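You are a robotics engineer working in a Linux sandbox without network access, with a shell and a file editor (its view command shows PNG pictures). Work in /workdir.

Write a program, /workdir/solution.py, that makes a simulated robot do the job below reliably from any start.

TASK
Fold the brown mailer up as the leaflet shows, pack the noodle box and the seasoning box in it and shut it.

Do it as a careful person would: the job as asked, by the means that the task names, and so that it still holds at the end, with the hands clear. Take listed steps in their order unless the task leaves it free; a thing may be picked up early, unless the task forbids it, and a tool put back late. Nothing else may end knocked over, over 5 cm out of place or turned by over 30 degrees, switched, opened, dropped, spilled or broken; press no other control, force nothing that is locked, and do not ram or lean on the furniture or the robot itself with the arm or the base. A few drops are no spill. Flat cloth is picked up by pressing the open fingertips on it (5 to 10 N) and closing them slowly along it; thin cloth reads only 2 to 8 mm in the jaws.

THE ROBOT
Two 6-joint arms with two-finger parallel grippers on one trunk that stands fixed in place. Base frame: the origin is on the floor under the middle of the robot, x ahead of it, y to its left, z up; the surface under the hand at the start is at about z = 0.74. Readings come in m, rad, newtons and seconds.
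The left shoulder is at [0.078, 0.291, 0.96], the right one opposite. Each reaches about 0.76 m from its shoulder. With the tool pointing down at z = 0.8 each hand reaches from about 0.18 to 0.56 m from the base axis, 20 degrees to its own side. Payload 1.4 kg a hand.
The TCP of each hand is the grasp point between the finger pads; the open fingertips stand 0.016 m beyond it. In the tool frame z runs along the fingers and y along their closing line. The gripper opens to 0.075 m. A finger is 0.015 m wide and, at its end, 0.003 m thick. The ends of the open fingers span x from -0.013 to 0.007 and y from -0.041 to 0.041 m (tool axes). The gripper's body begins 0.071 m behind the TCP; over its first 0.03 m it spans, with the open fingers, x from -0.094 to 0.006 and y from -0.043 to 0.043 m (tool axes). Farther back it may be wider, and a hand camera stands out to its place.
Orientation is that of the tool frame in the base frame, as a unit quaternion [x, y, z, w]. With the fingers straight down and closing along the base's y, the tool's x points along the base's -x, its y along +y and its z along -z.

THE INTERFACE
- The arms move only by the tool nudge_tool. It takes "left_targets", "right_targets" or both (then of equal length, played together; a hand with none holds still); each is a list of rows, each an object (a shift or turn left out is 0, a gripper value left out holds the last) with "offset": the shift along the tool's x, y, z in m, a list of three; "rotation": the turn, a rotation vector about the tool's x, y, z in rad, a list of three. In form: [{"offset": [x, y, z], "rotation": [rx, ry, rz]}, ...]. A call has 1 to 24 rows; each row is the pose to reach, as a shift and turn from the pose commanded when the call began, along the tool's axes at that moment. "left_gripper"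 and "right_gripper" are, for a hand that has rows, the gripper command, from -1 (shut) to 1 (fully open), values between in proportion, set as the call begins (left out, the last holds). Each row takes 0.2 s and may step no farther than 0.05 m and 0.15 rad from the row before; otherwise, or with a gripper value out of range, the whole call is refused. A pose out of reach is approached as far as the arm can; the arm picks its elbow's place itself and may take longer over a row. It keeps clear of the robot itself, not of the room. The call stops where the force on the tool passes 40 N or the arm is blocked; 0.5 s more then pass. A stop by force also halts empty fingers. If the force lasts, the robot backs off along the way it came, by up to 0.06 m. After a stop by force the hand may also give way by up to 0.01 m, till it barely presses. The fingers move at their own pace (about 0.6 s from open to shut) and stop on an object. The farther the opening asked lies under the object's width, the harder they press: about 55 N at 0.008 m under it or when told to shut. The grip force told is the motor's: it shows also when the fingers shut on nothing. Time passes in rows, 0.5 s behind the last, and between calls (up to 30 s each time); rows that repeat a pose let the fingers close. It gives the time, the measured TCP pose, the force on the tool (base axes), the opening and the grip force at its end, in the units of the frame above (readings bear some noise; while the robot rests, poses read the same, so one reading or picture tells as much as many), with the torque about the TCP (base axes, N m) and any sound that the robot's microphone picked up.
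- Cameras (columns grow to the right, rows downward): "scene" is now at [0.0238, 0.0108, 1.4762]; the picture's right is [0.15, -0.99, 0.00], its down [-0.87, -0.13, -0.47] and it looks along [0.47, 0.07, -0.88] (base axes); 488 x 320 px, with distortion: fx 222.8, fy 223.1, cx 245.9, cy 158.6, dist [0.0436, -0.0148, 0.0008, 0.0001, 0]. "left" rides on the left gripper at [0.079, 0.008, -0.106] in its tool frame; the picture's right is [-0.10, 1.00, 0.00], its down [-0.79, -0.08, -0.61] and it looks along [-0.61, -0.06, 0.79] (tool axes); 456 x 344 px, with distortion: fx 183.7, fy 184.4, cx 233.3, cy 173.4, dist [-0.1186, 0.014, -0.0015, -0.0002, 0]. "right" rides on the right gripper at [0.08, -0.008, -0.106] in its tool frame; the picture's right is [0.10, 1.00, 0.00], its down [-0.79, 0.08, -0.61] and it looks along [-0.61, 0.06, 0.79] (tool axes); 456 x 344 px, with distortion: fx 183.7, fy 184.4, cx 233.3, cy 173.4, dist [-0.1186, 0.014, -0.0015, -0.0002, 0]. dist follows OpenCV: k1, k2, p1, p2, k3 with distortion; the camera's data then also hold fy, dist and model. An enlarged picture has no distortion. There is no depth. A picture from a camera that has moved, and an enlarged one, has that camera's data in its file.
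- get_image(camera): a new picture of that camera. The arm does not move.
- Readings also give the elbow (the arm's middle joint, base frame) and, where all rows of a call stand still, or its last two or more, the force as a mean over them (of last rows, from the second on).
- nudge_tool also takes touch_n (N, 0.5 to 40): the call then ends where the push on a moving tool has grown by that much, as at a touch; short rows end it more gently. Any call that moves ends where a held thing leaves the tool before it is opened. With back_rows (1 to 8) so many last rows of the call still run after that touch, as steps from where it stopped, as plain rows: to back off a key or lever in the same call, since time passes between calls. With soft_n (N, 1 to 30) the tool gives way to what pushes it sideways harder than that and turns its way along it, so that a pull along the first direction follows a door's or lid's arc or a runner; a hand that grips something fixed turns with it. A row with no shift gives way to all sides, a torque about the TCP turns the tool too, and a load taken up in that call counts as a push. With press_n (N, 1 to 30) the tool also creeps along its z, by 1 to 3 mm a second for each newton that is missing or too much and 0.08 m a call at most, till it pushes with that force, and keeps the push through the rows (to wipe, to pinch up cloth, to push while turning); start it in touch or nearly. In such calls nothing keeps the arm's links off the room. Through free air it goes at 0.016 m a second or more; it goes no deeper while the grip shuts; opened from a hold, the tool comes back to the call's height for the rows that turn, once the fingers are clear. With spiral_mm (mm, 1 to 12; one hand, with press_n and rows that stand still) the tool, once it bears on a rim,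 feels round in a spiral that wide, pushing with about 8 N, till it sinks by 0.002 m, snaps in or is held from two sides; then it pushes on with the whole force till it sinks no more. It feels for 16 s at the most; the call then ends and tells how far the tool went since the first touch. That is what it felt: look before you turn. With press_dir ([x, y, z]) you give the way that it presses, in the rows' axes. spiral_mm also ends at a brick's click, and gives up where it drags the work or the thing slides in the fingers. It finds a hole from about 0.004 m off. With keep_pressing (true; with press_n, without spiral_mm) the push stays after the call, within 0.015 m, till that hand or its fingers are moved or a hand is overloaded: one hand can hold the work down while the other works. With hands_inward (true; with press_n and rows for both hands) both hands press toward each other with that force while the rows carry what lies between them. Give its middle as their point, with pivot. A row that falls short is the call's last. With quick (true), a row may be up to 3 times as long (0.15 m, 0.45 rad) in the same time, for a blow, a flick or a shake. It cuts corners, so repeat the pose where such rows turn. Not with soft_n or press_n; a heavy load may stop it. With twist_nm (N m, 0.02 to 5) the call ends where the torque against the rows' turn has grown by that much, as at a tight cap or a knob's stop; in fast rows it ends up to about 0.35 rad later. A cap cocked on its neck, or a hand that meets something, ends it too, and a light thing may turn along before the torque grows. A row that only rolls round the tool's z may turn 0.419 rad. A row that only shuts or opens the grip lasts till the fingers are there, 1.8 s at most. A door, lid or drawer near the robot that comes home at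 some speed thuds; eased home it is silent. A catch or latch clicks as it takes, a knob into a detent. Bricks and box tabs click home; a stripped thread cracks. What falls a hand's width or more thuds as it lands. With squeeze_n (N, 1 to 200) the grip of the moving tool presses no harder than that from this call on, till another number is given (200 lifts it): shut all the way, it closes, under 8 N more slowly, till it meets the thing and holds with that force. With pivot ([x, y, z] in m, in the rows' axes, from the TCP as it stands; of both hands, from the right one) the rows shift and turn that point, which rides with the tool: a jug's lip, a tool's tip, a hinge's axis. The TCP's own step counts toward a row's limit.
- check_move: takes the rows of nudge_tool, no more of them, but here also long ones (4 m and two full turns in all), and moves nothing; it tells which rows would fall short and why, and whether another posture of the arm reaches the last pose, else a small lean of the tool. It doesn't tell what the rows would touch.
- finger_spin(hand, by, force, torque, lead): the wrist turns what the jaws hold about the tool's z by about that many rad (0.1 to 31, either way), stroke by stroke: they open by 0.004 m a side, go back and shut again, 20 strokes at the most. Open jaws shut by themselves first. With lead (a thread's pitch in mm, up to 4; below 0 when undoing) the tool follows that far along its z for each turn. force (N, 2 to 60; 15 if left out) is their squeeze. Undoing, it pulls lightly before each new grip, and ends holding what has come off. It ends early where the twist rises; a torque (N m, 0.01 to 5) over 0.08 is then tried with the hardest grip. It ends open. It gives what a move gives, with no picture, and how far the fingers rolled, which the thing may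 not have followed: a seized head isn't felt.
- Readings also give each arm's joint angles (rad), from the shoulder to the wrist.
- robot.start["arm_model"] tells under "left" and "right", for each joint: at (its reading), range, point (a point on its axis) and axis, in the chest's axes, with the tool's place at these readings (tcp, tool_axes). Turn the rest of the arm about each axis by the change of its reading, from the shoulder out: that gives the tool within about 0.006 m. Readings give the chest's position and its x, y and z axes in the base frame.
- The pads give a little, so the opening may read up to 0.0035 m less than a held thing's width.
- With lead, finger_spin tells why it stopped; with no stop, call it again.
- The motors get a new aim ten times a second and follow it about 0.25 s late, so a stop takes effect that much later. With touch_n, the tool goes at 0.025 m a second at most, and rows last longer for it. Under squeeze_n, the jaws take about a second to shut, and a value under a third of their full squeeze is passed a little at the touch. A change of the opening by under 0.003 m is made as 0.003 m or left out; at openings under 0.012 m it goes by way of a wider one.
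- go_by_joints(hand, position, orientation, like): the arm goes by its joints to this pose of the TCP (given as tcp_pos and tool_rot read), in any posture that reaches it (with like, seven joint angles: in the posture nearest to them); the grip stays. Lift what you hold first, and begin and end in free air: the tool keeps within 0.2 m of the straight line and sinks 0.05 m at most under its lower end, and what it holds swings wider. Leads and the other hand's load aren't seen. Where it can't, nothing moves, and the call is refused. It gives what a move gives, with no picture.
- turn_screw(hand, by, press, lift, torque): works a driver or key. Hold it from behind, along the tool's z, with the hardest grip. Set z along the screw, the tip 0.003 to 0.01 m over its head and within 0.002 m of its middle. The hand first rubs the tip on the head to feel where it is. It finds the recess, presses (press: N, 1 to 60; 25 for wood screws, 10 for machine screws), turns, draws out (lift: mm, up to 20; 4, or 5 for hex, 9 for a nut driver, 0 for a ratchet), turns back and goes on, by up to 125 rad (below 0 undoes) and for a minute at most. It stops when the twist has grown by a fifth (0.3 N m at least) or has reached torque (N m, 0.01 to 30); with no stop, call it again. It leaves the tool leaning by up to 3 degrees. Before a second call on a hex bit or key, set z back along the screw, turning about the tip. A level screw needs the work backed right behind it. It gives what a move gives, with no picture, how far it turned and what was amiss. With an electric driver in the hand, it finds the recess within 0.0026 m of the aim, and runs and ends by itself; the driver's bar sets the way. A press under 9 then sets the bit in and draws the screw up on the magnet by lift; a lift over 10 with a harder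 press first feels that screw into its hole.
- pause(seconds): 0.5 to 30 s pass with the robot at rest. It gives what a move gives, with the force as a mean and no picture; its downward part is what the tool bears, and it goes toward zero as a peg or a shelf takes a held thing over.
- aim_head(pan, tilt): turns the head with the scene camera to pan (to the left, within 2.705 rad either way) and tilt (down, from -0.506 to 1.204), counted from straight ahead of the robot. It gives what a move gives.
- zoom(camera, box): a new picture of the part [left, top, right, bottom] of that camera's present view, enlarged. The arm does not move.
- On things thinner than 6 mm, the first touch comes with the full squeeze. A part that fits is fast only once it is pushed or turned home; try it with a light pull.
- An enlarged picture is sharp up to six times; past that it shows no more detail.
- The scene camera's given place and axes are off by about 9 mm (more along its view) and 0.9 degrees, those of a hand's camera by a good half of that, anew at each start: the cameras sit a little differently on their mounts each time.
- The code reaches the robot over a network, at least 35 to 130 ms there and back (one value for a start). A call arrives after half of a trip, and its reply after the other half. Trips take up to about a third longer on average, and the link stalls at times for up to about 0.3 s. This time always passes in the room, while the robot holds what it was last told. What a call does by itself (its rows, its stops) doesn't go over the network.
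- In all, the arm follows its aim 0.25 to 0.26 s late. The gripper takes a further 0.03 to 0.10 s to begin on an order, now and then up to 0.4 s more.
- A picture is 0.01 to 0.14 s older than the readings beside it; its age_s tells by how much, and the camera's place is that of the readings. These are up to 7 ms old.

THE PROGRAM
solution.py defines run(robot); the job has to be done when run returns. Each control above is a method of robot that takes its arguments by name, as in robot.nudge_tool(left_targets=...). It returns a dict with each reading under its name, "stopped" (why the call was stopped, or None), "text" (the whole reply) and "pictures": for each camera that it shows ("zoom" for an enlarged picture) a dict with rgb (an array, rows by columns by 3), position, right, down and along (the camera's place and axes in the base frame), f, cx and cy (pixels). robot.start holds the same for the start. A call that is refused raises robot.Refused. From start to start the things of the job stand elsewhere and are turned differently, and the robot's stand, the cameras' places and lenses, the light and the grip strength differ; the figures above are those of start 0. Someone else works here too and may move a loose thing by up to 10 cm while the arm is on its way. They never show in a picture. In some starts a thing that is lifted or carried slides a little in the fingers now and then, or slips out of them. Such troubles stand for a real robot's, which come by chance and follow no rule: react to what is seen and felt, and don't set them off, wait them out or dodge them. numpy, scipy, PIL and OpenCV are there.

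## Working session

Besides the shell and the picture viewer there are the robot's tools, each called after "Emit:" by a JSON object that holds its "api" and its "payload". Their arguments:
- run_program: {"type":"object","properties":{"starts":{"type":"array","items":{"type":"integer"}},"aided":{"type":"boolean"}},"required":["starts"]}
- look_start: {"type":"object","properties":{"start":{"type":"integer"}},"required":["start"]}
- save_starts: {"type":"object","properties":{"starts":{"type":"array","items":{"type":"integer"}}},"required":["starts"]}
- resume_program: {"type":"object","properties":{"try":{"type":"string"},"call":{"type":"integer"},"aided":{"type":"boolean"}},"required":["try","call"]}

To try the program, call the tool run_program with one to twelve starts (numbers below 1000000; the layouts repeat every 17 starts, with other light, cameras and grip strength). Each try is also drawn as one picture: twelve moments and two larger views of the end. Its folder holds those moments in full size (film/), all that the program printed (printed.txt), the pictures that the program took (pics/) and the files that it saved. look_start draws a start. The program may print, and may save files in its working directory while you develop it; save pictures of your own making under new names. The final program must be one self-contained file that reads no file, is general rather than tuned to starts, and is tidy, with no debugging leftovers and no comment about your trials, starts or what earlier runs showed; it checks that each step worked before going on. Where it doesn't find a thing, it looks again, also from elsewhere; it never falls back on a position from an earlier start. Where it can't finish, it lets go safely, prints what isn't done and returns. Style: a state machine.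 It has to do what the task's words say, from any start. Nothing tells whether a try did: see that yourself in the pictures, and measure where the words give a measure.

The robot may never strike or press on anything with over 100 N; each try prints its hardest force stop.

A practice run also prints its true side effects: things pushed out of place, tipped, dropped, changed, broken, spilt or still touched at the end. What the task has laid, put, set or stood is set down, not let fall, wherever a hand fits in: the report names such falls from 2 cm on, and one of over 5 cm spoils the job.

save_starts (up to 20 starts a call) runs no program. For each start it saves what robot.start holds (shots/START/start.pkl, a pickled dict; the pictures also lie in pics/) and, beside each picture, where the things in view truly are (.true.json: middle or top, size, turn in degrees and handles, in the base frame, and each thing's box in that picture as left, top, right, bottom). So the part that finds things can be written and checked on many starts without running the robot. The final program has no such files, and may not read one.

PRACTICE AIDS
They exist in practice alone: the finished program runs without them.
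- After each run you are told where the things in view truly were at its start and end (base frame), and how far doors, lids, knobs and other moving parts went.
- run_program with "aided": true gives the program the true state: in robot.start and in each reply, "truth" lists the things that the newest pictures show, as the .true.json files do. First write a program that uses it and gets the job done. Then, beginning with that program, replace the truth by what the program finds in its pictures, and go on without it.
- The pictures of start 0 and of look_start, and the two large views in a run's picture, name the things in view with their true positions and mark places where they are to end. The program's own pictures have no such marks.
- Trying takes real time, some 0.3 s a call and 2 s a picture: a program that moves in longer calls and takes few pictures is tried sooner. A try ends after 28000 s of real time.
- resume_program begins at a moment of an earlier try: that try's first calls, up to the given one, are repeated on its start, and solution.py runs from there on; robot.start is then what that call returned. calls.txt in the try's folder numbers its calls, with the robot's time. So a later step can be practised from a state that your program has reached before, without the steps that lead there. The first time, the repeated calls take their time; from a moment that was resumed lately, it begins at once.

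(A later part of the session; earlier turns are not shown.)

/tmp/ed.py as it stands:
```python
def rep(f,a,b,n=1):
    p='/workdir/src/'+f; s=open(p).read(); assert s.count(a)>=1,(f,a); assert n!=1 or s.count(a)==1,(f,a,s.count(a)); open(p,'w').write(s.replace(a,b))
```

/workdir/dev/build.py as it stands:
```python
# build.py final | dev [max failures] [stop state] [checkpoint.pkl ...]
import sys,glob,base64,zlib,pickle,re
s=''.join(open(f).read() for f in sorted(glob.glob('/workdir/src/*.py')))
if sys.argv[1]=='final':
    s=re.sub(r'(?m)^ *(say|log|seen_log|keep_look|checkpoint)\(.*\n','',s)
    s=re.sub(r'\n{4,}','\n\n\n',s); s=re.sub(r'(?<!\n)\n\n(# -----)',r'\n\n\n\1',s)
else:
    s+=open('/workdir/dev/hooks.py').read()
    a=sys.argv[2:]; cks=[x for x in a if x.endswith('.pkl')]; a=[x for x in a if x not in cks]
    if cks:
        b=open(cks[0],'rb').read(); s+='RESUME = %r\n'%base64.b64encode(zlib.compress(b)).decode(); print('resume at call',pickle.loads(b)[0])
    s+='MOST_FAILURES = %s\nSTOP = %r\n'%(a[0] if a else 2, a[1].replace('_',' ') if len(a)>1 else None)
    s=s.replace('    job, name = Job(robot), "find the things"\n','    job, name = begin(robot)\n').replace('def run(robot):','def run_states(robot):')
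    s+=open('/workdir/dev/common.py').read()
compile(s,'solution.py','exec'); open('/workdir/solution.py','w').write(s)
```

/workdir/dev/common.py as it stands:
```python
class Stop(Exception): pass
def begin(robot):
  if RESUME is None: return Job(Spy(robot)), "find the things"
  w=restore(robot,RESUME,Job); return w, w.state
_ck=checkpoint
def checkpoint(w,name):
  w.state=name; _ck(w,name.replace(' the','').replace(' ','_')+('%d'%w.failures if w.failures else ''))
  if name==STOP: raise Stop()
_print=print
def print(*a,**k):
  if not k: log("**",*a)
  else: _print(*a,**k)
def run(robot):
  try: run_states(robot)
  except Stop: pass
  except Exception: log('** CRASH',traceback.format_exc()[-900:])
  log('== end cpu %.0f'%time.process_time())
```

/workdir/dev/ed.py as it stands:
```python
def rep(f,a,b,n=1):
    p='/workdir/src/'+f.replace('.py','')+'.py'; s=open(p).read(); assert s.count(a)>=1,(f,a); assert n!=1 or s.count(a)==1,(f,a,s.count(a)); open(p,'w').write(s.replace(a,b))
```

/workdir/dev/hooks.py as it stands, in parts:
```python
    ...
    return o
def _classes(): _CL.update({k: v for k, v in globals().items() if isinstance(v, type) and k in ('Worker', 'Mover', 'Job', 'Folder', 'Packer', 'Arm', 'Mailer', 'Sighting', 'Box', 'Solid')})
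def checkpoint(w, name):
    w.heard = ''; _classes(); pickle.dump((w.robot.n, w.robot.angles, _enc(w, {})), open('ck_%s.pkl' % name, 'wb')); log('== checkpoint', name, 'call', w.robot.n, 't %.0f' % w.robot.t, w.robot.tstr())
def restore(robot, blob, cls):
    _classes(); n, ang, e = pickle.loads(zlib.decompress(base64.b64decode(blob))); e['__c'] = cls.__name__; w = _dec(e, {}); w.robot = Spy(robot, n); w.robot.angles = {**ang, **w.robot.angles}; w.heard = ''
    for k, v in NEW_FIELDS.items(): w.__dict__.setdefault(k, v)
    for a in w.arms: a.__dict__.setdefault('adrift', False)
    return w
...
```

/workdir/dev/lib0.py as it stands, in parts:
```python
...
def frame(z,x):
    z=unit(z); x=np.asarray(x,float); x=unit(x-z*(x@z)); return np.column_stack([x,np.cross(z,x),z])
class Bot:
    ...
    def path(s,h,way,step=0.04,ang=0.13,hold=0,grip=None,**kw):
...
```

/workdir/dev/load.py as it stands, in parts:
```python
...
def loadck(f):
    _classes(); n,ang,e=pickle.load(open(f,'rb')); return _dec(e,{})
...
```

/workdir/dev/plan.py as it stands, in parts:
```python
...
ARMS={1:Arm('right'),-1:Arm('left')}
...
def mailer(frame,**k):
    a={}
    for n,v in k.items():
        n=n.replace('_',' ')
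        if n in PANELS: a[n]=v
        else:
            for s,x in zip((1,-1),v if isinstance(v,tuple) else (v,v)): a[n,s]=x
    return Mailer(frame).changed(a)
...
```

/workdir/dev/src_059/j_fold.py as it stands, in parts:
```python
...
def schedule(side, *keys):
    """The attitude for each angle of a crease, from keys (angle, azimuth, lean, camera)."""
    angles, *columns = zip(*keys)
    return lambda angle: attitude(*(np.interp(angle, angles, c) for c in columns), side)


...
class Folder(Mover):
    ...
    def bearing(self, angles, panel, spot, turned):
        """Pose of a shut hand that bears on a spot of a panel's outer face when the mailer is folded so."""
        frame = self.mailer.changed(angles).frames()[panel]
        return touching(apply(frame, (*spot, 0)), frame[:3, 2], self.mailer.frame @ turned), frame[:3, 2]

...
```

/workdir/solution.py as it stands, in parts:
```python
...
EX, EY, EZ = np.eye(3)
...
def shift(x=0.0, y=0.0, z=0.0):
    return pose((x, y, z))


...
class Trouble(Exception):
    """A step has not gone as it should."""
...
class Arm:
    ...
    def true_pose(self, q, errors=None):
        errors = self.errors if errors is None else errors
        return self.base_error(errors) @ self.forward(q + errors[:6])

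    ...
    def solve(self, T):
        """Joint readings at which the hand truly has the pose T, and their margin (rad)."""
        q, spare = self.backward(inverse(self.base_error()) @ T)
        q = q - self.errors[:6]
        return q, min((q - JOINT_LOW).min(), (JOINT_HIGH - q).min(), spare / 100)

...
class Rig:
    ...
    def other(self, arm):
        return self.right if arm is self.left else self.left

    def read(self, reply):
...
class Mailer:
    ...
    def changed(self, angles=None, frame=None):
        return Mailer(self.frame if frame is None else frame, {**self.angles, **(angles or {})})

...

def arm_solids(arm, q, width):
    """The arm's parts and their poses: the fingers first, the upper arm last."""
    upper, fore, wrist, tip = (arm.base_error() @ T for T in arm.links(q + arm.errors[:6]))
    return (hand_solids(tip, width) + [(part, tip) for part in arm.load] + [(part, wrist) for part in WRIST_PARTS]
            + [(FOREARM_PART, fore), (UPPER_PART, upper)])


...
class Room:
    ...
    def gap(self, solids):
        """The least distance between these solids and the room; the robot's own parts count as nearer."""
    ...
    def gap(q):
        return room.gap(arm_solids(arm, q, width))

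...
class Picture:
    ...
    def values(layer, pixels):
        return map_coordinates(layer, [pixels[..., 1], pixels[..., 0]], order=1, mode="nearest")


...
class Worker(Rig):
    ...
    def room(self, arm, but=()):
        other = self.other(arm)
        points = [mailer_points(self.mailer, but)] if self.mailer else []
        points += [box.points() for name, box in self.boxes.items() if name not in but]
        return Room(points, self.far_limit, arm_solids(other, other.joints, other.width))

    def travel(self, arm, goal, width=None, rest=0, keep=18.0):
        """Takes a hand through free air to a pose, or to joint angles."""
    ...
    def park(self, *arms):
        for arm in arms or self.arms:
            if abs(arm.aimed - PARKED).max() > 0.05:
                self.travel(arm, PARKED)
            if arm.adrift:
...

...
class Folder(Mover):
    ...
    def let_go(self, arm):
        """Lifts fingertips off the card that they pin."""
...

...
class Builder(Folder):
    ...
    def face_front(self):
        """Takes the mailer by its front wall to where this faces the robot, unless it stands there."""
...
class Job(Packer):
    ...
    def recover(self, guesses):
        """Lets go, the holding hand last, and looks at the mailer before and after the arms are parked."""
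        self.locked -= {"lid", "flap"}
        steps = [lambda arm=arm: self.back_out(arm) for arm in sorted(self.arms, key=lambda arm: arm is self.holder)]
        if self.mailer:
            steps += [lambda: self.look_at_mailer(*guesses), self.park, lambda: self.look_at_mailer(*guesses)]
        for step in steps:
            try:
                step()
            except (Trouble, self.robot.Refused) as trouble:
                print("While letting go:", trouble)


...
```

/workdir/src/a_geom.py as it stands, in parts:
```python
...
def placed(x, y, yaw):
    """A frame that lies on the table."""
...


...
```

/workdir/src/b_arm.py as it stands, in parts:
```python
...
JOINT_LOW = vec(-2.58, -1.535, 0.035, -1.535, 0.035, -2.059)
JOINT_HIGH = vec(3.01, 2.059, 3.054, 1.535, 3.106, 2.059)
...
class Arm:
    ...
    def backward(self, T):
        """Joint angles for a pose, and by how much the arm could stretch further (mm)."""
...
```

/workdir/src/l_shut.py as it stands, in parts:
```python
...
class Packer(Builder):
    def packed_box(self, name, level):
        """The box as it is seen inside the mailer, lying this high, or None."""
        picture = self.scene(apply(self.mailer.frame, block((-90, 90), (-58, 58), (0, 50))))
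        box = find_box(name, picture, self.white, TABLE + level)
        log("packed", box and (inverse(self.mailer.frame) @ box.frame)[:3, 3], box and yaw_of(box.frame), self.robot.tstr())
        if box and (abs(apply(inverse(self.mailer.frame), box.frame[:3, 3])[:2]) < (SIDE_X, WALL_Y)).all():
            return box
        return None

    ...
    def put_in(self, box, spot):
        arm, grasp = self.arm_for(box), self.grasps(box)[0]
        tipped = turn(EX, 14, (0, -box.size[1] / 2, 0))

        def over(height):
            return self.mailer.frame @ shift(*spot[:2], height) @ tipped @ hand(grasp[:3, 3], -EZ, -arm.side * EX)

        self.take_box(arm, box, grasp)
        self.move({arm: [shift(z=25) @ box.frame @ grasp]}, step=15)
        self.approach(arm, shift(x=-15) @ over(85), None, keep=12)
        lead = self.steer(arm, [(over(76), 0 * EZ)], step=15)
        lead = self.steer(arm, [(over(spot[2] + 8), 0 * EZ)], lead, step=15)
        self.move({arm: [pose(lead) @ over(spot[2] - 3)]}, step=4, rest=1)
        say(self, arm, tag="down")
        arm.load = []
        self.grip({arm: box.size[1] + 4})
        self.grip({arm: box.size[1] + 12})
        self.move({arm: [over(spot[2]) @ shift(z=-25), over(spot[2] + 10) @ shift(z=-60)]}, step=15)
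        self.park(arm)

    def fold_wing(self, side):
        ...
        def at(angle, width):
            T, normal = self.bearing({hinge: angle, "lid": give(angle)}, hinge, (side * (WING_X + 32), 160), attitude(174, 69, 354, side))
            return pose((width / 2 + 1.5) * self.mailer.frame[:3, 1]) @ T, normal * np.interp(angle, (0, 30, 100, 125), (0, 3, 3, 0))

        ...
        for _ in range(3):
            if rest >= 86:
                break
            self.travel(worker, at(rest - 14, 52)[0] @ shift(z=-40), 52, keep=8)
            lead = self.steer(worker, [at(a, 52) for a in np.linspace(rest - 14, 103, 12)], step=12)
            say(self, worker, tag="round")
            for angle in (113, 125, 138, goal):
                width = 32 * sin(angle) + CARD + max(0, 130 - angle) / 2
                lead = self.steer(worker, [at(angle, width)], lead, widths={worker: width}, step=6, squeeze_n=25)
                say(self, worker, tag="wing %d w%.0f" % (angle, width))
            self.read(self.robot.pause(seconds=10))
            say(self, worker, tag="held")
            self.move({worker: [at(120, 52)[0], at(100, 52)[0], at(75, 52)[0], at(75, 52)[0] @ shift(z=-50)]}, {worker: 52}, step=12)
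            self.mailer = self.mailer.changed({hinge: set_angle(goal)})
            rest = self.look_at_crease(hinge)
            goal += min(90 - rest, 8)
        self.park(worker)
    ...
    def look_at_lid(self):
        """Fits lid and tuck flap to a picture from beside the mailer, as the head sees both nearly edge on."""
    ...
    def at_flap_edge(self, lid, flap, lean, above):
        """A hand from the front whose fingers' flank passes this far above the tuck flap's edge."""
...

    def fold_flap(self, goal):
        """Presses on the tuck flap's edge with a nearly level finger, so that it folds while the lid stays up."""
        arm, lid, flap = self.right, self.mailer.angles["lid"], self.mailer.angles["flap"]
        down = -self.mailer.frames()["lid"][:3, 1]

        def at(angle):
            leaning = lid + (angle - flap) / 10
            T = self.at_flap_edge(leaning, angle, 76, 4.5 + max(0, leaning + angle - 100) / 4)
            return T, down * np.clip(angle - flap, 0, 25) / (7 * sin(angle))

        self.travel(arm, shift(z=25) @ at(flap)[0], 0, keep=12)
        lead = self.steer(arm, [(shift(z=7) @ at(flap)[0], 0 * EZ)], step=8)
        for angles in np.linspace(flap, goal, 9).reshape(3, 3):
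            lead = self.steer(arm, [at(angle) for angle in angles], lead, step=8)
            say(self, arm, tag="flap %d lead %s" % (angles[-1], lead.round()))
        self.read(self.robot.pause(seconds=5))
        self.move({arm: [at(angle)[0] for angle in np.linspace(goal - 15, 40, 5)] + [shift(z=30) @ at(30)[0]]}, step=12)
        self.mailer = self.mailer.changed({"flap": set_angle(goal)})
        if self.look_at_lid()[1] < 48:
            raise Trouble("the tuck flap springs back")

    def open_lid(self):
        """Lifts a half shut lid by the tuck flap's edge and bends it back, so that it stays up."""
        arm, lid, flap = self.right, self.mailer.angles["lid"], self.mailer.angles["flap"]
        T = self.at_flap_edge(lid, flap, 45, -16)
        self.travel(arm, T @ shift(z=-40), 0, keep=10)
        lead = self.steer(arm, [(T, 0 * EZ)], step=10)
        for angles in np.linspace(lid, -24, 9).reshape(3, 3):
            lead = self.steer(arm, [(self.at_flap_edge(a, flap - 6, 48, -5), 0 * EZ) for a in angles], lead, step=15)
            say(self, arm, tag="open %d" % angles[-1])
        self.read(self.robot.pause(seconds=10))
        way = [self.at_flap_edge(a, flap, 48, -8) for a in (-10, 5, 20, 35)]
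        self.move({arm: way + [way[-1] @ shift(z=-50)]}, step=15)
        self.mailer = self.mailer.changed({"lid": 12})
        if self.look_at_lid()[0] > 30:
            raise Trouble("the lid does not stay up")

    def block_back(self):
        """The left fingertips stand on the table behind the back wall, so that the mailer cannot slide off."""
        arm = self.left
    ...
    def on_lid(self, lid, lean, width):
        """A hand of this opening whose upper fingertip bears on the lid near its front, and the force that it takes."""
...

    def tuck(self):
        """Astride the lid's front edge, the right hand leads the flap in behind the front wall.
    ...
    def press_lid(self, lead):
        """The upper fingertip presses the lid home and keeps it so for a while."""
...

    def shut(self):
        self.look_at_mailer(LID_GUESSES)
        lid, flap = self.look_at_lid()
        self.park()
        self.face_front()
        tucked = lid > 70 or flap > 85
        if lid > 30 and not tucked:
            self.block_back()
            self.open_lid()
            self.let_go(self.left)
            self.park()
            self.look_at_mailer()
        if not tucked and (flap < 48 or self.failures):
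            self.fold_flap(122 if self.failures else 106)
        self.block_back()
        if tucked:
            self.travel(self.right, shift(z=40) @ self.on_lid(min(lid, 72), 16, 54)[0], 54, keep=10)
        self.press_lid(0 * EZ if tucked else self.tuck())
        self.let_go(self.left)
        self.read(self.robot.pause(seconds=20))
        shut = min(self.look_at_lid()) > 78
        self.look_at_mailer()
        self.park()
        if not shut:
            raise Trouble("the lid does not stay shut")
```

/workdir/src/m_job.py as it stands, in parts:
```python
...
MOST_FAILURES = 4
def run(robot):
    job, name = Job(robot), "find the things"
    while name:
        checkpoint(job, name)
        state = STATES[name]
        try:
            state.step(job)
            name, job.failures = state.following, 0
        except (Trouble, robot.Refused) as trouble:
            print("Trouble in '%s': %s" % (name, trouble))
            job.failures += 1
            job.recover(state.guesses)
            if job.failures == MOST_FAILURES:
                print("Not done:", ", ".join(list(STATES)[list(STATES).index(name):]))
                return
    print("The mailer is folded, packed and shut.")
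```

```bash
cd /workdir && cat > /tmp/p3.py <<'E'
exec(open('/workdir/dev/ed.py').read())
s=open('src/l_shut.py').read()
a=s.index('    def shut(self):'); b=s.index('        self.let_go(self.left)\n        self.read(self.robot.pause(seconds=20))')
s=s[:a]+'''    def shut(self):
        lid, flap = self.look_at_lid()
        if lid > 70 or flap > 85:
            self.block_back()
            self.travel(self.right, shift(z=30) @ self.on_lid(min(lid, 72), 16, 54)[0], 54, keep=10)
            self.press_lid(0 * EZ)
        else:
            if lid > 30:
                self.open_lid()
            self.face_front()
            if flap < 48 or lid > 30:
                self.fold_flap(122 if lid > 30 else 106)
            self.block_back()
            self.press_lid(self.tuck())
'''+s[b:]
open('src/l_shut.py','w').write(s)
rep('l_shut','''        arm, lid, flap = self.right, self.mailer.angles["lid"], self.mailer.angles["flap"]
        T = self.at_flap_edge(lid, flap, 45, -16)
''','''        arm, lid, flap = self.right, self.mailer.angles["lid"], self.mailer.angles["flap"]
        self.block_back()
        T = self.at_flap_edge(lid, flap, 45, -16)
''')
rep('l_shut','''        self.mailer = self.mailer.changed({"lid": 12})
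        if self.look_at_lid()[0] > 30:
            raise Trouble("the lid does not stay up")
''','''        self.mailer = self.mailer.changed({"lid": 12})
        self.let_go(self.left)
        self.park(self.left)
        if self.look_at_lid()[0] > 30:
            raise Trouble("the lid does not stay up")
''')
rep('m_job','''self.locked -= {"lid", "flap"}''','''self.locked -= {hinge for group in guesses for hinge in group[0]}''')
E
python3 /tmp/p3.py; cat > dev/dry.py <<'E'
# dry.py checkpoint.pkl [state] [x=..] [lid=.. flap=..]: the dev solution with ideal arms and no pictures; prints least joint margin and gap to trunk/other arm per state
import os,sys,pickle,time; ck=os.path.abspath(sys.argv[1]); os.chdir('/tmp'); G={}; exec(compile(open('/workdir/solution.py').read(),'solution.py','exec'),G); np=G['np']
opt={a.split('=')[0]:float(a.split('=')[1]) for a in sys.argv[2:] if '=' in a}; args=[a for a in sys.argv[2:] if '=' not in a]
G['log']=lambda *a:print(*a) if a and a[0]=='**' else None; G['say']=lambda *a,**k:None
n=[0,0]; t=[time.time()]; worst=[(9,''),(999,'')]
def cp(w,name): print('   ',n,'%.0fs'%(time.time()-t[0]),'margin %.2f %s gap %.0f %s'%(*worst[0],*worst[1])); print(name,end=''); t[0]=time.time(); worst[:]=[(9,''),(999,'')]
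G['checkpoint']=cp
def play(s,tracks,widths=None,**o):
    n[0]+=1; n[1]+=max(map(len,tracks.values())); s.clicks+=1
    f=sys._getframe(1)
    while f.f_code.co_name in('move','steer','sweep','grip','travel','bend','park','approach'): f=f.f_back
    for a,r in tracks.items():
        a.aimed=a.joints=r[-1]; where=a.name[0]+':'+f.f_code.co_name
        worst[0]=min(worst[0],(min(a.solve(a.true_pose(q))[1] for q in r),where))
        o_=s.other(a); room=G['Room']([],9999,G['arm_solids'](o_,o_.joints,o_.width))
        worst[1]=min(worst[1],(min(room.gap([x for i,x in enumerate(G['arm_solids'](a,q,a.width)) if i>3]) for q in r[::-3]),where))
    for a,w in (widths or {}).items(): a.width=max(w,3.0) if not (o.get('squeeze_n')==25 and w==0 and a.width>70) else 51.0
G['Rig'].play=play; G['Rig'].read=lambda s,r:None
G['Arm'].push=property(lambda s:np.array([0,0,-20.])); G['Arm'].pushing=lambda s,T,f:T
Wk=G['Worker']; Wk.fit_mailer=lambda *a,**k:True; Wk.look_at_box=lambda s,n:s.boxes[n]
Wk.hand_picture=lambda s,a:None; Wk.scene=lambda s,*a,**k:None
G['find_box']=lambda name,*a,**k:w.boxes.get(name) or G['Box'](name,w.mailer.frame@G['shift'](0,13,3))
class R:
    start={}; Refused=KeyError
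    def __getattr__(s,n): return lambda **k:{'text':''}
G['_classes'](); _,_,e=pickle.load(open(ck,'rb')); e['__c']='Job'; w=G['_dec'](e,{}); w.robot=G['Spy'](R())
for k,v in dict(locked=set(),holder=None,failures=0,clicks=0,gaze=(0.0,1.1),**G['NEW_FIELDS']).items(): w.__dict__.setdefault(k,v)
for a in w.arms: a.__dict__.setdefault('load',[]); a.adrift=False
if 'edge' in opt: w.near_edge=opt.pop('edge')
w.mailer=w.mailer.changed(opt)
G['Packer'].look_at_lid=lambda s:(s.travel(s.right,s.mailer.frame@G['shift'](205,-20,180)@G['attitude'](175,52,180),75,keep=30),(s.mailer.angles['lid'],s.mailer.angles['flap']))[1]
G['begin']=lambda r:(w,args[0].replace('_',' ') if args else w.state)
G['run_states'](R()); cp(w,'\n')
E
python3 dev/build.py dev 1; (python3 dev/dry.py runs/059_start106/ck_fold_back_wall.pkl > /tmp/d1.txt 2>&1 &  python3 dev/dry.py runs/059_start102/ck_shut_lid1.pkl lid=54 flap=53 2>&1 | tail; wait; tail -20 /tmp/d1.txt)
```

```text
Still running in the background as job /tmp/bash_jobs.1000/570bdda0e73b (pid 10776).
```

```bash
cat /tmp/bash_jobs.1000/570bdda0e73b/stdout; cat /tmp/d1.txt; ps aux | grep dry.py | head -3
```

```text
    [0, 0] 0s margin 9.00  gap 999 
fold the back wall    [20, 181] 0s margin 0.28 r:fold_back gap 7 l:hold_down
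fold the front wall    [39, 333] 7s margin 0.05 r:hold_down gap 12 l:fold_front
fold the right ears** Trouble in 'fold the right ears': a pose lies out of the right arm's reach
** Not done: fold the right ears, fold the left ears, fold the right side, fold the left side, pack the noodle box, pack the seasoning box, fold the right wing, fold the left wing, shut the lid
    [56, 487] 1s margin 0.11 r:pinch gap 40 r:pinch

agent    10914  0.0  0.0   4320  2668 ?        S    00:33   0:00 grep dry.py
```

```bash
cd /workdir && pkill -f dry.py; sleep 1; python3 - <<'E'
exec(open('/workdir/dev/ed.py').read())
rep('m_job','job.failures == MOST_FAILURES','job.failures >= MOST_FAILURES')
s=open('/workdir/dev/dry.py').read()
s=s.replace("G['begin']=","import traceback\nG['Job'].recover=lambda s,g:print([f.name+':%d'%f.lineno for f in traceback.extract_tb(sys.exc_info()[2])][2:])\nG['begin']=")
open('/workdir/dev/dry.py','w').write(s)
E
python3 dev/build.py dev 1; (timeout 250 python3 dev/dry.py runs/059_start106/ck_fold_right_ears.pkl > /tmp/d1.txt 2>&1 &  timeout 250 python3 dev/dry.py runs/059_start102/ck_shut_lid1.pkl lid=54 flap=53 2>&1 | tail; wait; tail -20 /tmp/d1.txt)
```

```text
    [0, 0] 0s margin 9.00  gap 999 
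shut the lid** Trouble in 'shut the lid': the right arm finds no free way
['open_lid:2021', 'travel:1065']
** Not done: shut the lid
    [4, 42] 30s margin 0.30 r:<lambda> gap 11 l:block_back

    [0, 0] 0s margin 9.00  gap 999 
fold the right ears** Trouble in 'fold the right ears': a pose lies out of the right arm's reach
['fold_ears:1775', 'set_ears:1767', 'fold_ear:1738', 'travel:1055']
** Not done: fold the right ears, fold the left ears, fold the right side, fold the left side, pack the noodle box, pack the seasoning box, fold the right wing, fold the left wing, shut the lid
    [13, 120] 1s margin 0.12 r:pinch gap 40 r:pinch
```

```bash
cd /workdir && cat > /tmp/t5.py <<'E'
exec(open('/workdir/dev/plan.py').read())
w=loadck('/workdir/runs/059_start106/ck_fold_right_ears.pkl'); print(np.degrees(w.right.errors[:6]), np.degrees(w.left.errors[:6]))
a=ARMS[1]
for x in (370,385,400,415,430):
    w.mailer=mailer(placed(x,0,-90),back=88,front=88,back_ear=-18,front_ear=-30,flap=22)
    turned=schedule(1,(20,193,49,285),(145,110,47,250)); o=[]
    for ang,z in ((-36,-40),(-36,0),(0,0),(20,0),(60,0),(100,0),(156,0)):
        T=w.bearing({('back ear',1):ang},('back ear',1),(134,83),turned(ang))[0]@shift(z=z)
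        q,sp=a.backward(T); m=np.r_[np.minimum(q-JOINT_LOW,JOINT_HIGH-q),sp/100]; o.append('%d:%.2f'%(m.argmin(),m.min()))
    print(x,o, np.degrees(a.backward(w.bearing({('back ear',1):-36},('back ear',1),(134,83),turned(-36))[0])[0]))
E
python3 /tmp/t5.py
```

```text
[ 0.51  0.86  0.29 -3.41  0.39  1.93] [-0.78 -0.01  0.9   0.86 -1.72 -1.73]
370 ['3:0.37', '6:0.51', '3:0.60', '3:0.66', '4:0.76', '2:0.57', '2:0.59'] [  6.57  65.15  65.16  57.03  41.41 -11.06]
385 ['6:0.26', '6:0.36', '3:0.54', '3:0.60', '4:0.76', '2:0.64', '2:0.65'] [  6.37  69.25  56.72  61.59  41.44 -11.36]
400 ['6:0.11', '6:0.21', '6:0.41', '3:0.53', '4:0.76', '2:0.70', '2:0.70'] [  6.18  74.33  46.29  67.15  41.46 -11.64]
415 ['3:-0.04', '6:0.05', '6:0.26', '6:0.40', '4:0.76', '2:0.77', '2:0.76'] [  6.01  82.04  30.48  75.45  41.49 -11.91]
430 ['6:-0.19', '6:-0.10', '6:0.11', '6:0.25', '4:0.75', '2:0.83', '2:0.82'] [  5.84  90.21  13.76  84.19  41.51 -12.16]
```

```bash
cd /workdir; ls; wc -l src/*
```

```text
dev
log.txt
pics
runs
shots
solution.py
src
start0
   118 src/a_geom.py
   260 src/b_arm.py
   133 src/c_model.py
   151 src/d_body.py
   160 src/e_vision.py
    61 src/f_calib.py
   120 src/g_survey.py
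   235 src/h_work.py
   190 src/i_place.py
   146 src/j_fold.py
   311 src/k_steps.py
   243 src/l_shut.py
    88 src/m_job.py
  2216 total
```

```bash
cd /workdir; cat src/k_steps.py
```

```text
# ---------------------------------------------------------------- the leaflet's steps

SIDE_CREASES = "outer", "top", "inner"
BACK_GUESSES = [{"back": angle} for angle in (45, 65, 85)]


def ear_guesses(side):
    return BACK_GUESSES, crease_guesses(("back ear", side)), crease_guesses(("front ear", side))


def levered_guesses(wall):
    """How far a wall's ears may have been bent back against the side flaps."""
    return [{(wall + " ear", side): angle for side in (1, -1)} for angle in (-10, -30, -50)]


def side_angles(side, outer, upper):
    """A side wall's creases, with the fold `upper` shared by the two along its top."""
    return {("outer", side): outer, ("top", side): upper / 2, ("inner", side): upper / 2}


def side_guesses(side):
    return [side_angles(side, *guess) for guess in ((0, 0), (30, 0), (50, 0), (50, 40), (50, 100), (90, 180))]


class Builder(Folder):

    @property
    def far(self):
        """The end of the mailer's x axis that points away from the robot, while its lid lies to a side."""
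        return 1 if self.mailer.frame[0, 0] > 0 else -1

    def lift_edge(self, hinge, side, spot, edge, length):
        """Bends the tuck flap or the front wall a little, so that a finger gets under it."""
        for force in (5.3, 6.3, 7.3):
            self.slide_blank((50, 8))
            if self.mailer.angles[hinge] > 13:
                return
            holder, worker = self.arm_toward(-side * EY), self.arm_toward(side * EY)
            self.hold_down(holder, spot, 20, attitude(90 * side, 45, 180, self.far))
            self.peel(worker, edge, -90 * side, length, force, 90 + 90 * self.far)
            self.let_go(holder)
            self.mailer = self.mailer.changed({hinge: 24})
            self.park()
            self.look_at_crease(hinge, 40)
        if self.mailer.angles[hinge] <= 13:
            raise Trouble("the %s edge does not come up" % hinge)

    def lift_edges(self):
        self.lift_edge("flap", 1, (0, 195), (0, FLAP_END), FLAP_END - FLAP_Y)
        self.lift_edge("front", -1, (30 * self.far, 0), (30 * self.far, -121), 62)

    def raise_back(self, worker):
        """Raises the back wall half way, with a finger under the tuck flap."""
        start, flap = self.mailer.angles["back"], self.mailer.angles["flap"]

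        def under_flap(back, lid, flap):
            angles = {"back": back, "lid": lid, "flap": flap}
            return self.bearing(angles, "flap", (0, 275), attitude(270, 55, 180, self.far))

        self.slip_under(worker, under_flap(start, 0, flap - 6)[0], self.mailer.frame[:3, 1])
        way = [under_flap(a, 12 * min(1, (a - start) / 24), flap + 5 * min(1, (a - start) / 24))
               for a in (start + 4, start + 8, *np.linspace(start + 12, 104, 13))]
        self.move({worker: [worker.pushing(T, normal) for T, normal in way]}, step=20, rest=1)
        say(self, worker, tag="raise")
        self.read(self.robot.pause(seconds=5))
        self.move({worker: [under_flap(a, lid, flap)[0] for a, lid in ((92, 9), (80, 5), (68, 2), (56, 0), (44, 0))]},
                  step=25)
        self.mailer = self.mailer.changed({"back": 54})
        if self.look_at_crease("back") < 40:
            raise Trouble("the back wall does not come up")

    def fold_back(self):
        self.slide_blank((50, 8))
        holder, worker = self.arm_toward(-EY), self.arm_toward(EY)
        self.hold_down(holder, (0, -32), 15, *(attitude(90, lean, 180, self.far) for lean in (35, 47, 58)))
        if self.mailer.angles["back"] < 40:
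            self.raise_back(worker)
        outward, start = self.mailer.frame[:3, 1], self.mailer.angles["back"] - 10
        turned = schedule(self.far, (95, 270, 65, 180), (140, 270, 35, 180))
        T = self.bearing({"back": start}, "back", (0, 108), turned(start))[0]
        self.travel(worker, pose(80 * outward + 5 * EZ) @ T, 0, keep=8)
        self.bend(worker, "back", (0, 108), turned, start, 150 + 3 * self.failures, 25,
                  ramp((50, 0), (80, 3), (134, 4), (146, 10)))
        self.move({worker: [pose(60 * outward + 10 * EZ) @ worker.pose]})
        self.let_go(holder)
        self.park()
        self.look_at_mailer(crease_guesses("back"), levered_guesses("back"))
        if self.mailer.angles["back"] < 83 - 2 * self.failures:
            raise Trouble("the back wall springs back")

    def fold_front(self):
        self.slide_blank((50, 8))
        holder, worker = self.arm_toward(EY), self.arm_toward(-EY)
        self.hold_down(holder, (-24 * self.far, 26), 15, attitude(26, 28, 180, self.far))
        outward, spot = -self.mailer.frame[:3, 1], (-24 * self.far, -106)
        turned = schedule(self.far, (40, 90, 55, 180), (100, 90, 64, 180))
        start = self.mailer.angles["front"]
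        self.slip_under(worker, self.bearing({"front": start - 6}, "front", spot, turned(start))[0], outward)
        self.bend(worker, "front", spot, turned, start + 4, 155 + 2 * self.failures, 25,
                  ramp((25, 0), (45, 3), (134, 3), (146, 10)))
        self.move({worker: [pose(40 * outward + 40 * EZ) @ worker.pose]})
        self.let_go(holder)
        self.park()
        self.look_at_mailer(crease_guesses("front"), levered_guesses("front"))
        if self.mailer.angles["front"] < 82 - 2 * self.failures:
            raise Trouble("the front wall springs back")

    def front_grasp(self, x, lean, side):
        """A hand that pinches the front wall and leans toward this end of it."""
        wall = inverse(self.mailer.frame) @ self.mailer.frames()["front"]
        return pose(apply(wall, (x * side, -98, CARD / 2))) @ attitude(180, lean, 0, side)

    def face_front(self):
        """Takes the mailer by its front wall to where this faces the robot, unless it stands there."""
        goal = placed(max(380, self.near_edge + 76), 0, -90)
        for _ in range(4):
            self.look_at_mailer()
            if (vec(*apart(self.mailer.frame, goal)) < (20, 6)).all() and self.mailer.frame[0, 3] > self.near_edge + 65:
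                return
            way = line(self.mailer.frame, goal)
            holds = [(self.right if side > 0 else self.left, self.front_grasp(x, lean, side))
                     for x, lean in ((35, 20), (26, 47), (0, 5)) for side in (-self.far, self.far)]
            holds = [(arm, grasp) for arm, grasp in holds if arm.margin([T @ grasp for T in way]) > 0.05
                     and self.can_reach(arm, [way[0] @ grasp @ shift(z=-z) for z in (0, 55)], 26, self.room(arm, ["front"]))]
            if not holds:
                raise Trouble("no hand can turn the mailer")
            arm, grasp = holds[0]
            self.pinch(arm, grasp)
            self.move({arm: [T @ grasp for T in line(self.mailer.frame, goal)]}, step=20, swing=5, rest=2)
            self.mailer = self.mailer.changed(frame=goal)
            if self.fit_mailer(spread=LYING * 2):
                self.move({arm: [goal @ inverse(self.mailer.frame) @ arm.aim]}, step=8, swing=3, rest=2)
                self.mailer = self.mailer.changed(frame=goal)
            say(self, arm, tag="turned")
            self.let_loose()
        raise Trouble("the mailer does not come round")

    def hold_front(self, side, force):
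        """The hand that does not work on this side pinches the front wall and presses the mailer on the table."""
        self.face_front()
        holder, grasp = self.arm_toward(-side * EX), self.front_grasp(26, 47, -side)
        self.pinch(holder, grasp)
        self.move({holder: [holder.pushing(self.mailer.frame @ grasp, -force * EZ)]}, step=4, rest=1)

    def let_loose(self):
        """The holding hand lets go of the front wall."""
        holder = self.holder
        self.move({holder: [holder.pose]})
        self.grip({holder: 26})
        self.move({holder: [holder.aim @ shift(z=-55)]}, step=20)
        self.park(holder)

    def fold_ear(self, wall, side, goal):
        """Folds an ear over so far that it stays square to its wall. The back wall yields meanwhile."""
        worker, hinge, back = self.arm_toward(side * EX), (wall + " ear", side), self.mailer.angles["back"]
        start, give = self.mailer.angles[hinge] - 14, None
        if wall == "front":
            spot, turned = (137 * side, -83), schedule(side, (20, 163, 40, 217), (145, 188, 38, 195))
        else:
            spot, turned = (134 * side, 83), schedule(side, (20, 193, 49, 285), (145, 110, 47, 250))
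            give = None if "back" in self.locked else ramp((100, back), (147, min(back, 76)))
        self.travel(worker, self.bearing({hinge: start}, hinge, spot, turned(start))[0] @ shift(z=-40), 0, keep=8)
        self.bend(worker, hinge, spot, turned, start, goal, give=give)
        self.move({worker: [worker.pose @ shift(z=-60)]})

    def right_back(self, side):
        """Brings the back wall upright again, by a push on a wing of the lid."""
        worker, turned = self.arm_toward(side * EX), attitude(172, 55, 0, side)
        start = self.mailer.angles["back"] - 9

        def at(angle):
            return self.bearing({"back": angle}, ("wing", side), (125 * side, 190), turned)[0]

        self.travel(worker, at(start) @ shift(z=-50), 0, keep=10)
        self.move({worker: [at(angle) for angle in np.linspace(start, 94, 6)]}, step=15, rest=2)
        say(self, worker, tag="upright")
        self.move({worker: [at(86), at(78), at(72), at(72) @ shift(z=-60)]}, step=12)
        self.mailer = self.mailer.changed({"back": 86})

    def set_ears(self, side):
        """Makes the ears of a side stand square and the back wall upright, pushing further each time."""
        pushes = {"back": 0, "front": 0, "wall": 0}
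        while max(pushes.values()) < 4:
            self.look_at_mailer(*ear_guesses(side))
            angles = self.mailer.angles
            open_ears = [wall for wall in ("back", "front") if angles[wall + " ear", side] < 85]
            if angles["back"] < (62 if open_ears else 85 - 2 * pushes["wall"]):
                self.right_back(side)
                pushes["wall"] += 1
            elif open_ears:
                self.fold_ear(open_ears[0], side, min(156 + 5 * pushes[open_ears[0]], 166))
                pushes[open_ears[0]] += 1
            else:
                return
        raise Trouble("the ears do not stay square")

    def fold_ears(self, side):
        self.hold_front(side, 14)
        self.set_ears(side)
        self.park(self.arm_toward(side * EX))
        self.let_loose()

    def raise_side(self, side):
        """Tilts the mailer so that a finger gets under a side flap, and folds this up."""
        worker, holder = self.arm_toward(side * EX), self.holder
        grasp, turned = self.front_grasp(26, 47, -side), attitude(180, 55, 270, side)
        frame = self.mailer.frame
        outward = side * frame[:3, 0]

        def under(angle, radius):
            return self.bearing({("outer", side): angle}, ("outer", side), (side * (SIDE_X + radius), -35), turned)

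        self.travel(worker, pose(40 * outward + 30 * EZ) @ under(0, 125)[0], 0)
        self.move({holder: [frame @ turn(EY, -7 * side, (-SIDE_X * side, 0, 0)) @ grasp]}, step=5, swing=2, rest=1)
        say(self, holder, tag="tilted")
        self.slip_under(worker, under(0, 112)[0], outward)
        self.move({holder: [holder.pushing(frame @ grasp, -12 * EZ)], worker: [under(12, 114)[0]]}, step=6, swing=2, rest=1)
        way = [under(*key) for key in ((22, 114), (32, 112), (42, 108), (50, 95), (56, 75), (60, 52))]
        self.move({worker: [worker.pushing(T, 1.5 * normal) for T, normal in way]}, step=14)
        say(self, worker, tag="raised")
        self.bend(worker, ("outer", side), (side * (SIDE_X + 52), -35), lambda angle: turned, 66, 96, 6)
        self.move({worker: [pose(70 * outward + 10 * EZ) @ worker.pose]})
        self.park(worker)
        self.look_at_mailer(side_guesses(side))
        if self.mailer.angles["outer", side] < 35:
            raise Trouble("the side wall does not come up")

    def astride(self, side, angles, depth, tilt, width=None):
        """An open hand with one fingertip on the inner wall, `depth` from its crease, and the other outside.

        Gives its pose, the way the fingertip pushes and the opening at which the other one meets the outer wall.
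        """
        turned = turn(EY, side * tilt) @ attitude(90, 40 - tilt / 5, 270)
        angles = {(name, side): a for name, a in zip(SIDE_CREASES, angles)}
        T, normal = self.bearing(angles, ("inner", side), (side * (INNER_X + depth), -5), turned)
        if width is None:
            width = (SIDE_X + CARD / 2 - side * (inverse(self.mailer.frame) @ T)[0, 3]) / cos(tilt) - 2
        across = T[:3, 1] * np.sign(side * T[:3, 1] @ self.mailer.frame[:3, 0])
        return pose((width / 2 + 2) * across) @ T, normal, width

    def roll_side(self, side):
        worker = self.arm_toward(side * EX)
        outward = side * self.mailer.frame[:3, 0]
        opening = self.astride(side, (90, 90, 0), 18, 55)[2]

        def opened(outer, top, force):
            T, normal, _ = self.astride(side, (outer, top, 0), 18, 55, opening)
            return worker.pushing(T, force * normal - 5 * (top / 90) ** 2 * outward)

        start = self.mailer.angles["outer", side] - 5
        self.travel(worker, pose(35 * outward) @ opened(start, 0, 0), opening, keep=8)
        self.move({worker: [opened(a, 0, 1) for a in np.linspace(start, 90, 5)]}, step=12)
        for tops in ((8, 20, 35), (50, 65), (80, 92)):
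            self.move({worker: [opened(90, top, 7) for top in tops]}, step=6, rest=1)
            say(self, worker, tag="top %d" % tops[-1])
            if np.linalg.norm(worker.push) > 24:
                raise Trouble("the side wall does not roll over the ears")
        for top, inner, depth, tilt, down in ((95, 15, 22, 45, 6), (95, 30, 28, 28, 5), (95, 46, 35, 10, 3), (95, 60, 42, 0, 1)):
            T, _, width = self.astride(side, (90, top, inner), depth, tilt)
            self.move({worker: [worker.pushing(T, -5 * outward - down * EZ)]}, {worker: width}, swing=5, rest=1, squeeze_n=25)
            say(self, worker, tag="close %d" % width)
        home = 0
        for tilt in (0,) + (8, -2) * 7:
            at = shift(side * (SIDE_X + CARD / 2 - worker.width / 2), -5, 24)
            T = self.mailer.frame @ at @ turn(EY, side * tilt) @ attitude(90, 40, 270)
            self.move({worker: [worker.pushing(T, -3 * outward - 3 * EZ)]}, {worker: 0}, swing=4, rest=1, squeeze_n=25)
            say(self, worker, tag="rock %d" % tilt)
            home += worker.width < 10.3
            if home == 2:
                break
        self.move({worker: [worker.pose]})
        self.grip({worker: worker.width + 20})
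        self.move({worker: [shift(z=75) @ worker.aim]}, step=20)
        self.mailer = self.mailer.changed(side_angles(side, 90, 180))
        self.park(worker)
        self.look_at_mailer(side_guesses(side))
        say(self, worker, tag="rolled")
        if self.mailer.angles["outer", side] < 78:
            raise Trouble("the inner wall does not stay down")

    def seat_side(self, side):
        """Presses on the rolled wall's top, so that its tabs go home."""
        worker = self.arm_toward(side * EX)
        T = self.mailer.frame @ touching(vec(92 * side, 0, 67), -EZ, attitude(90, 30, 0, side))
        self.travel(worker, shift(z=25) @ T, 0, keep=10)
        self.move({worker: [shift(z=6) @ T, T]}, step=8, rest=1)
        for force in (10, 22):
            self.move({worker: [worker.pushing(shift(z=-1) @ T, -force * EZ)]}, rest=2)
            say(self, worker, tag="seat %d %s" % (force, worker.force))
        self.let_go(worker)
        self.park(worker)

    def fold_side(self, side):
        """Makes a double side wall round the ears."""
        self.hold_front(side, 12)
        clicks = self.clicks
        if self.mailer.angles["outer", side] < 35:
            self.set_ears(side)
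            self.raise_side(side)
        if self.mailer.angles["outer", side] < 78:
            self.roll_side(side)
        self.seat_side(side)
        self.let_loose()
        self.look_at_mailer(side_guesses(side))
        if self.mailer.angles["outer", side] < 78 or (self.clicks == clicks and not self.failures):
            raise Trouble("the side wall's tabs have not gone home")
        square = ["front", "back"] + [(name, side) for name in SIDE_CREASES + ("front ear", "back ear")]
        self.mailer = self.mailer.changed(dict.fromkeys(square, 90.0))
        self.locked |= set(square)
```

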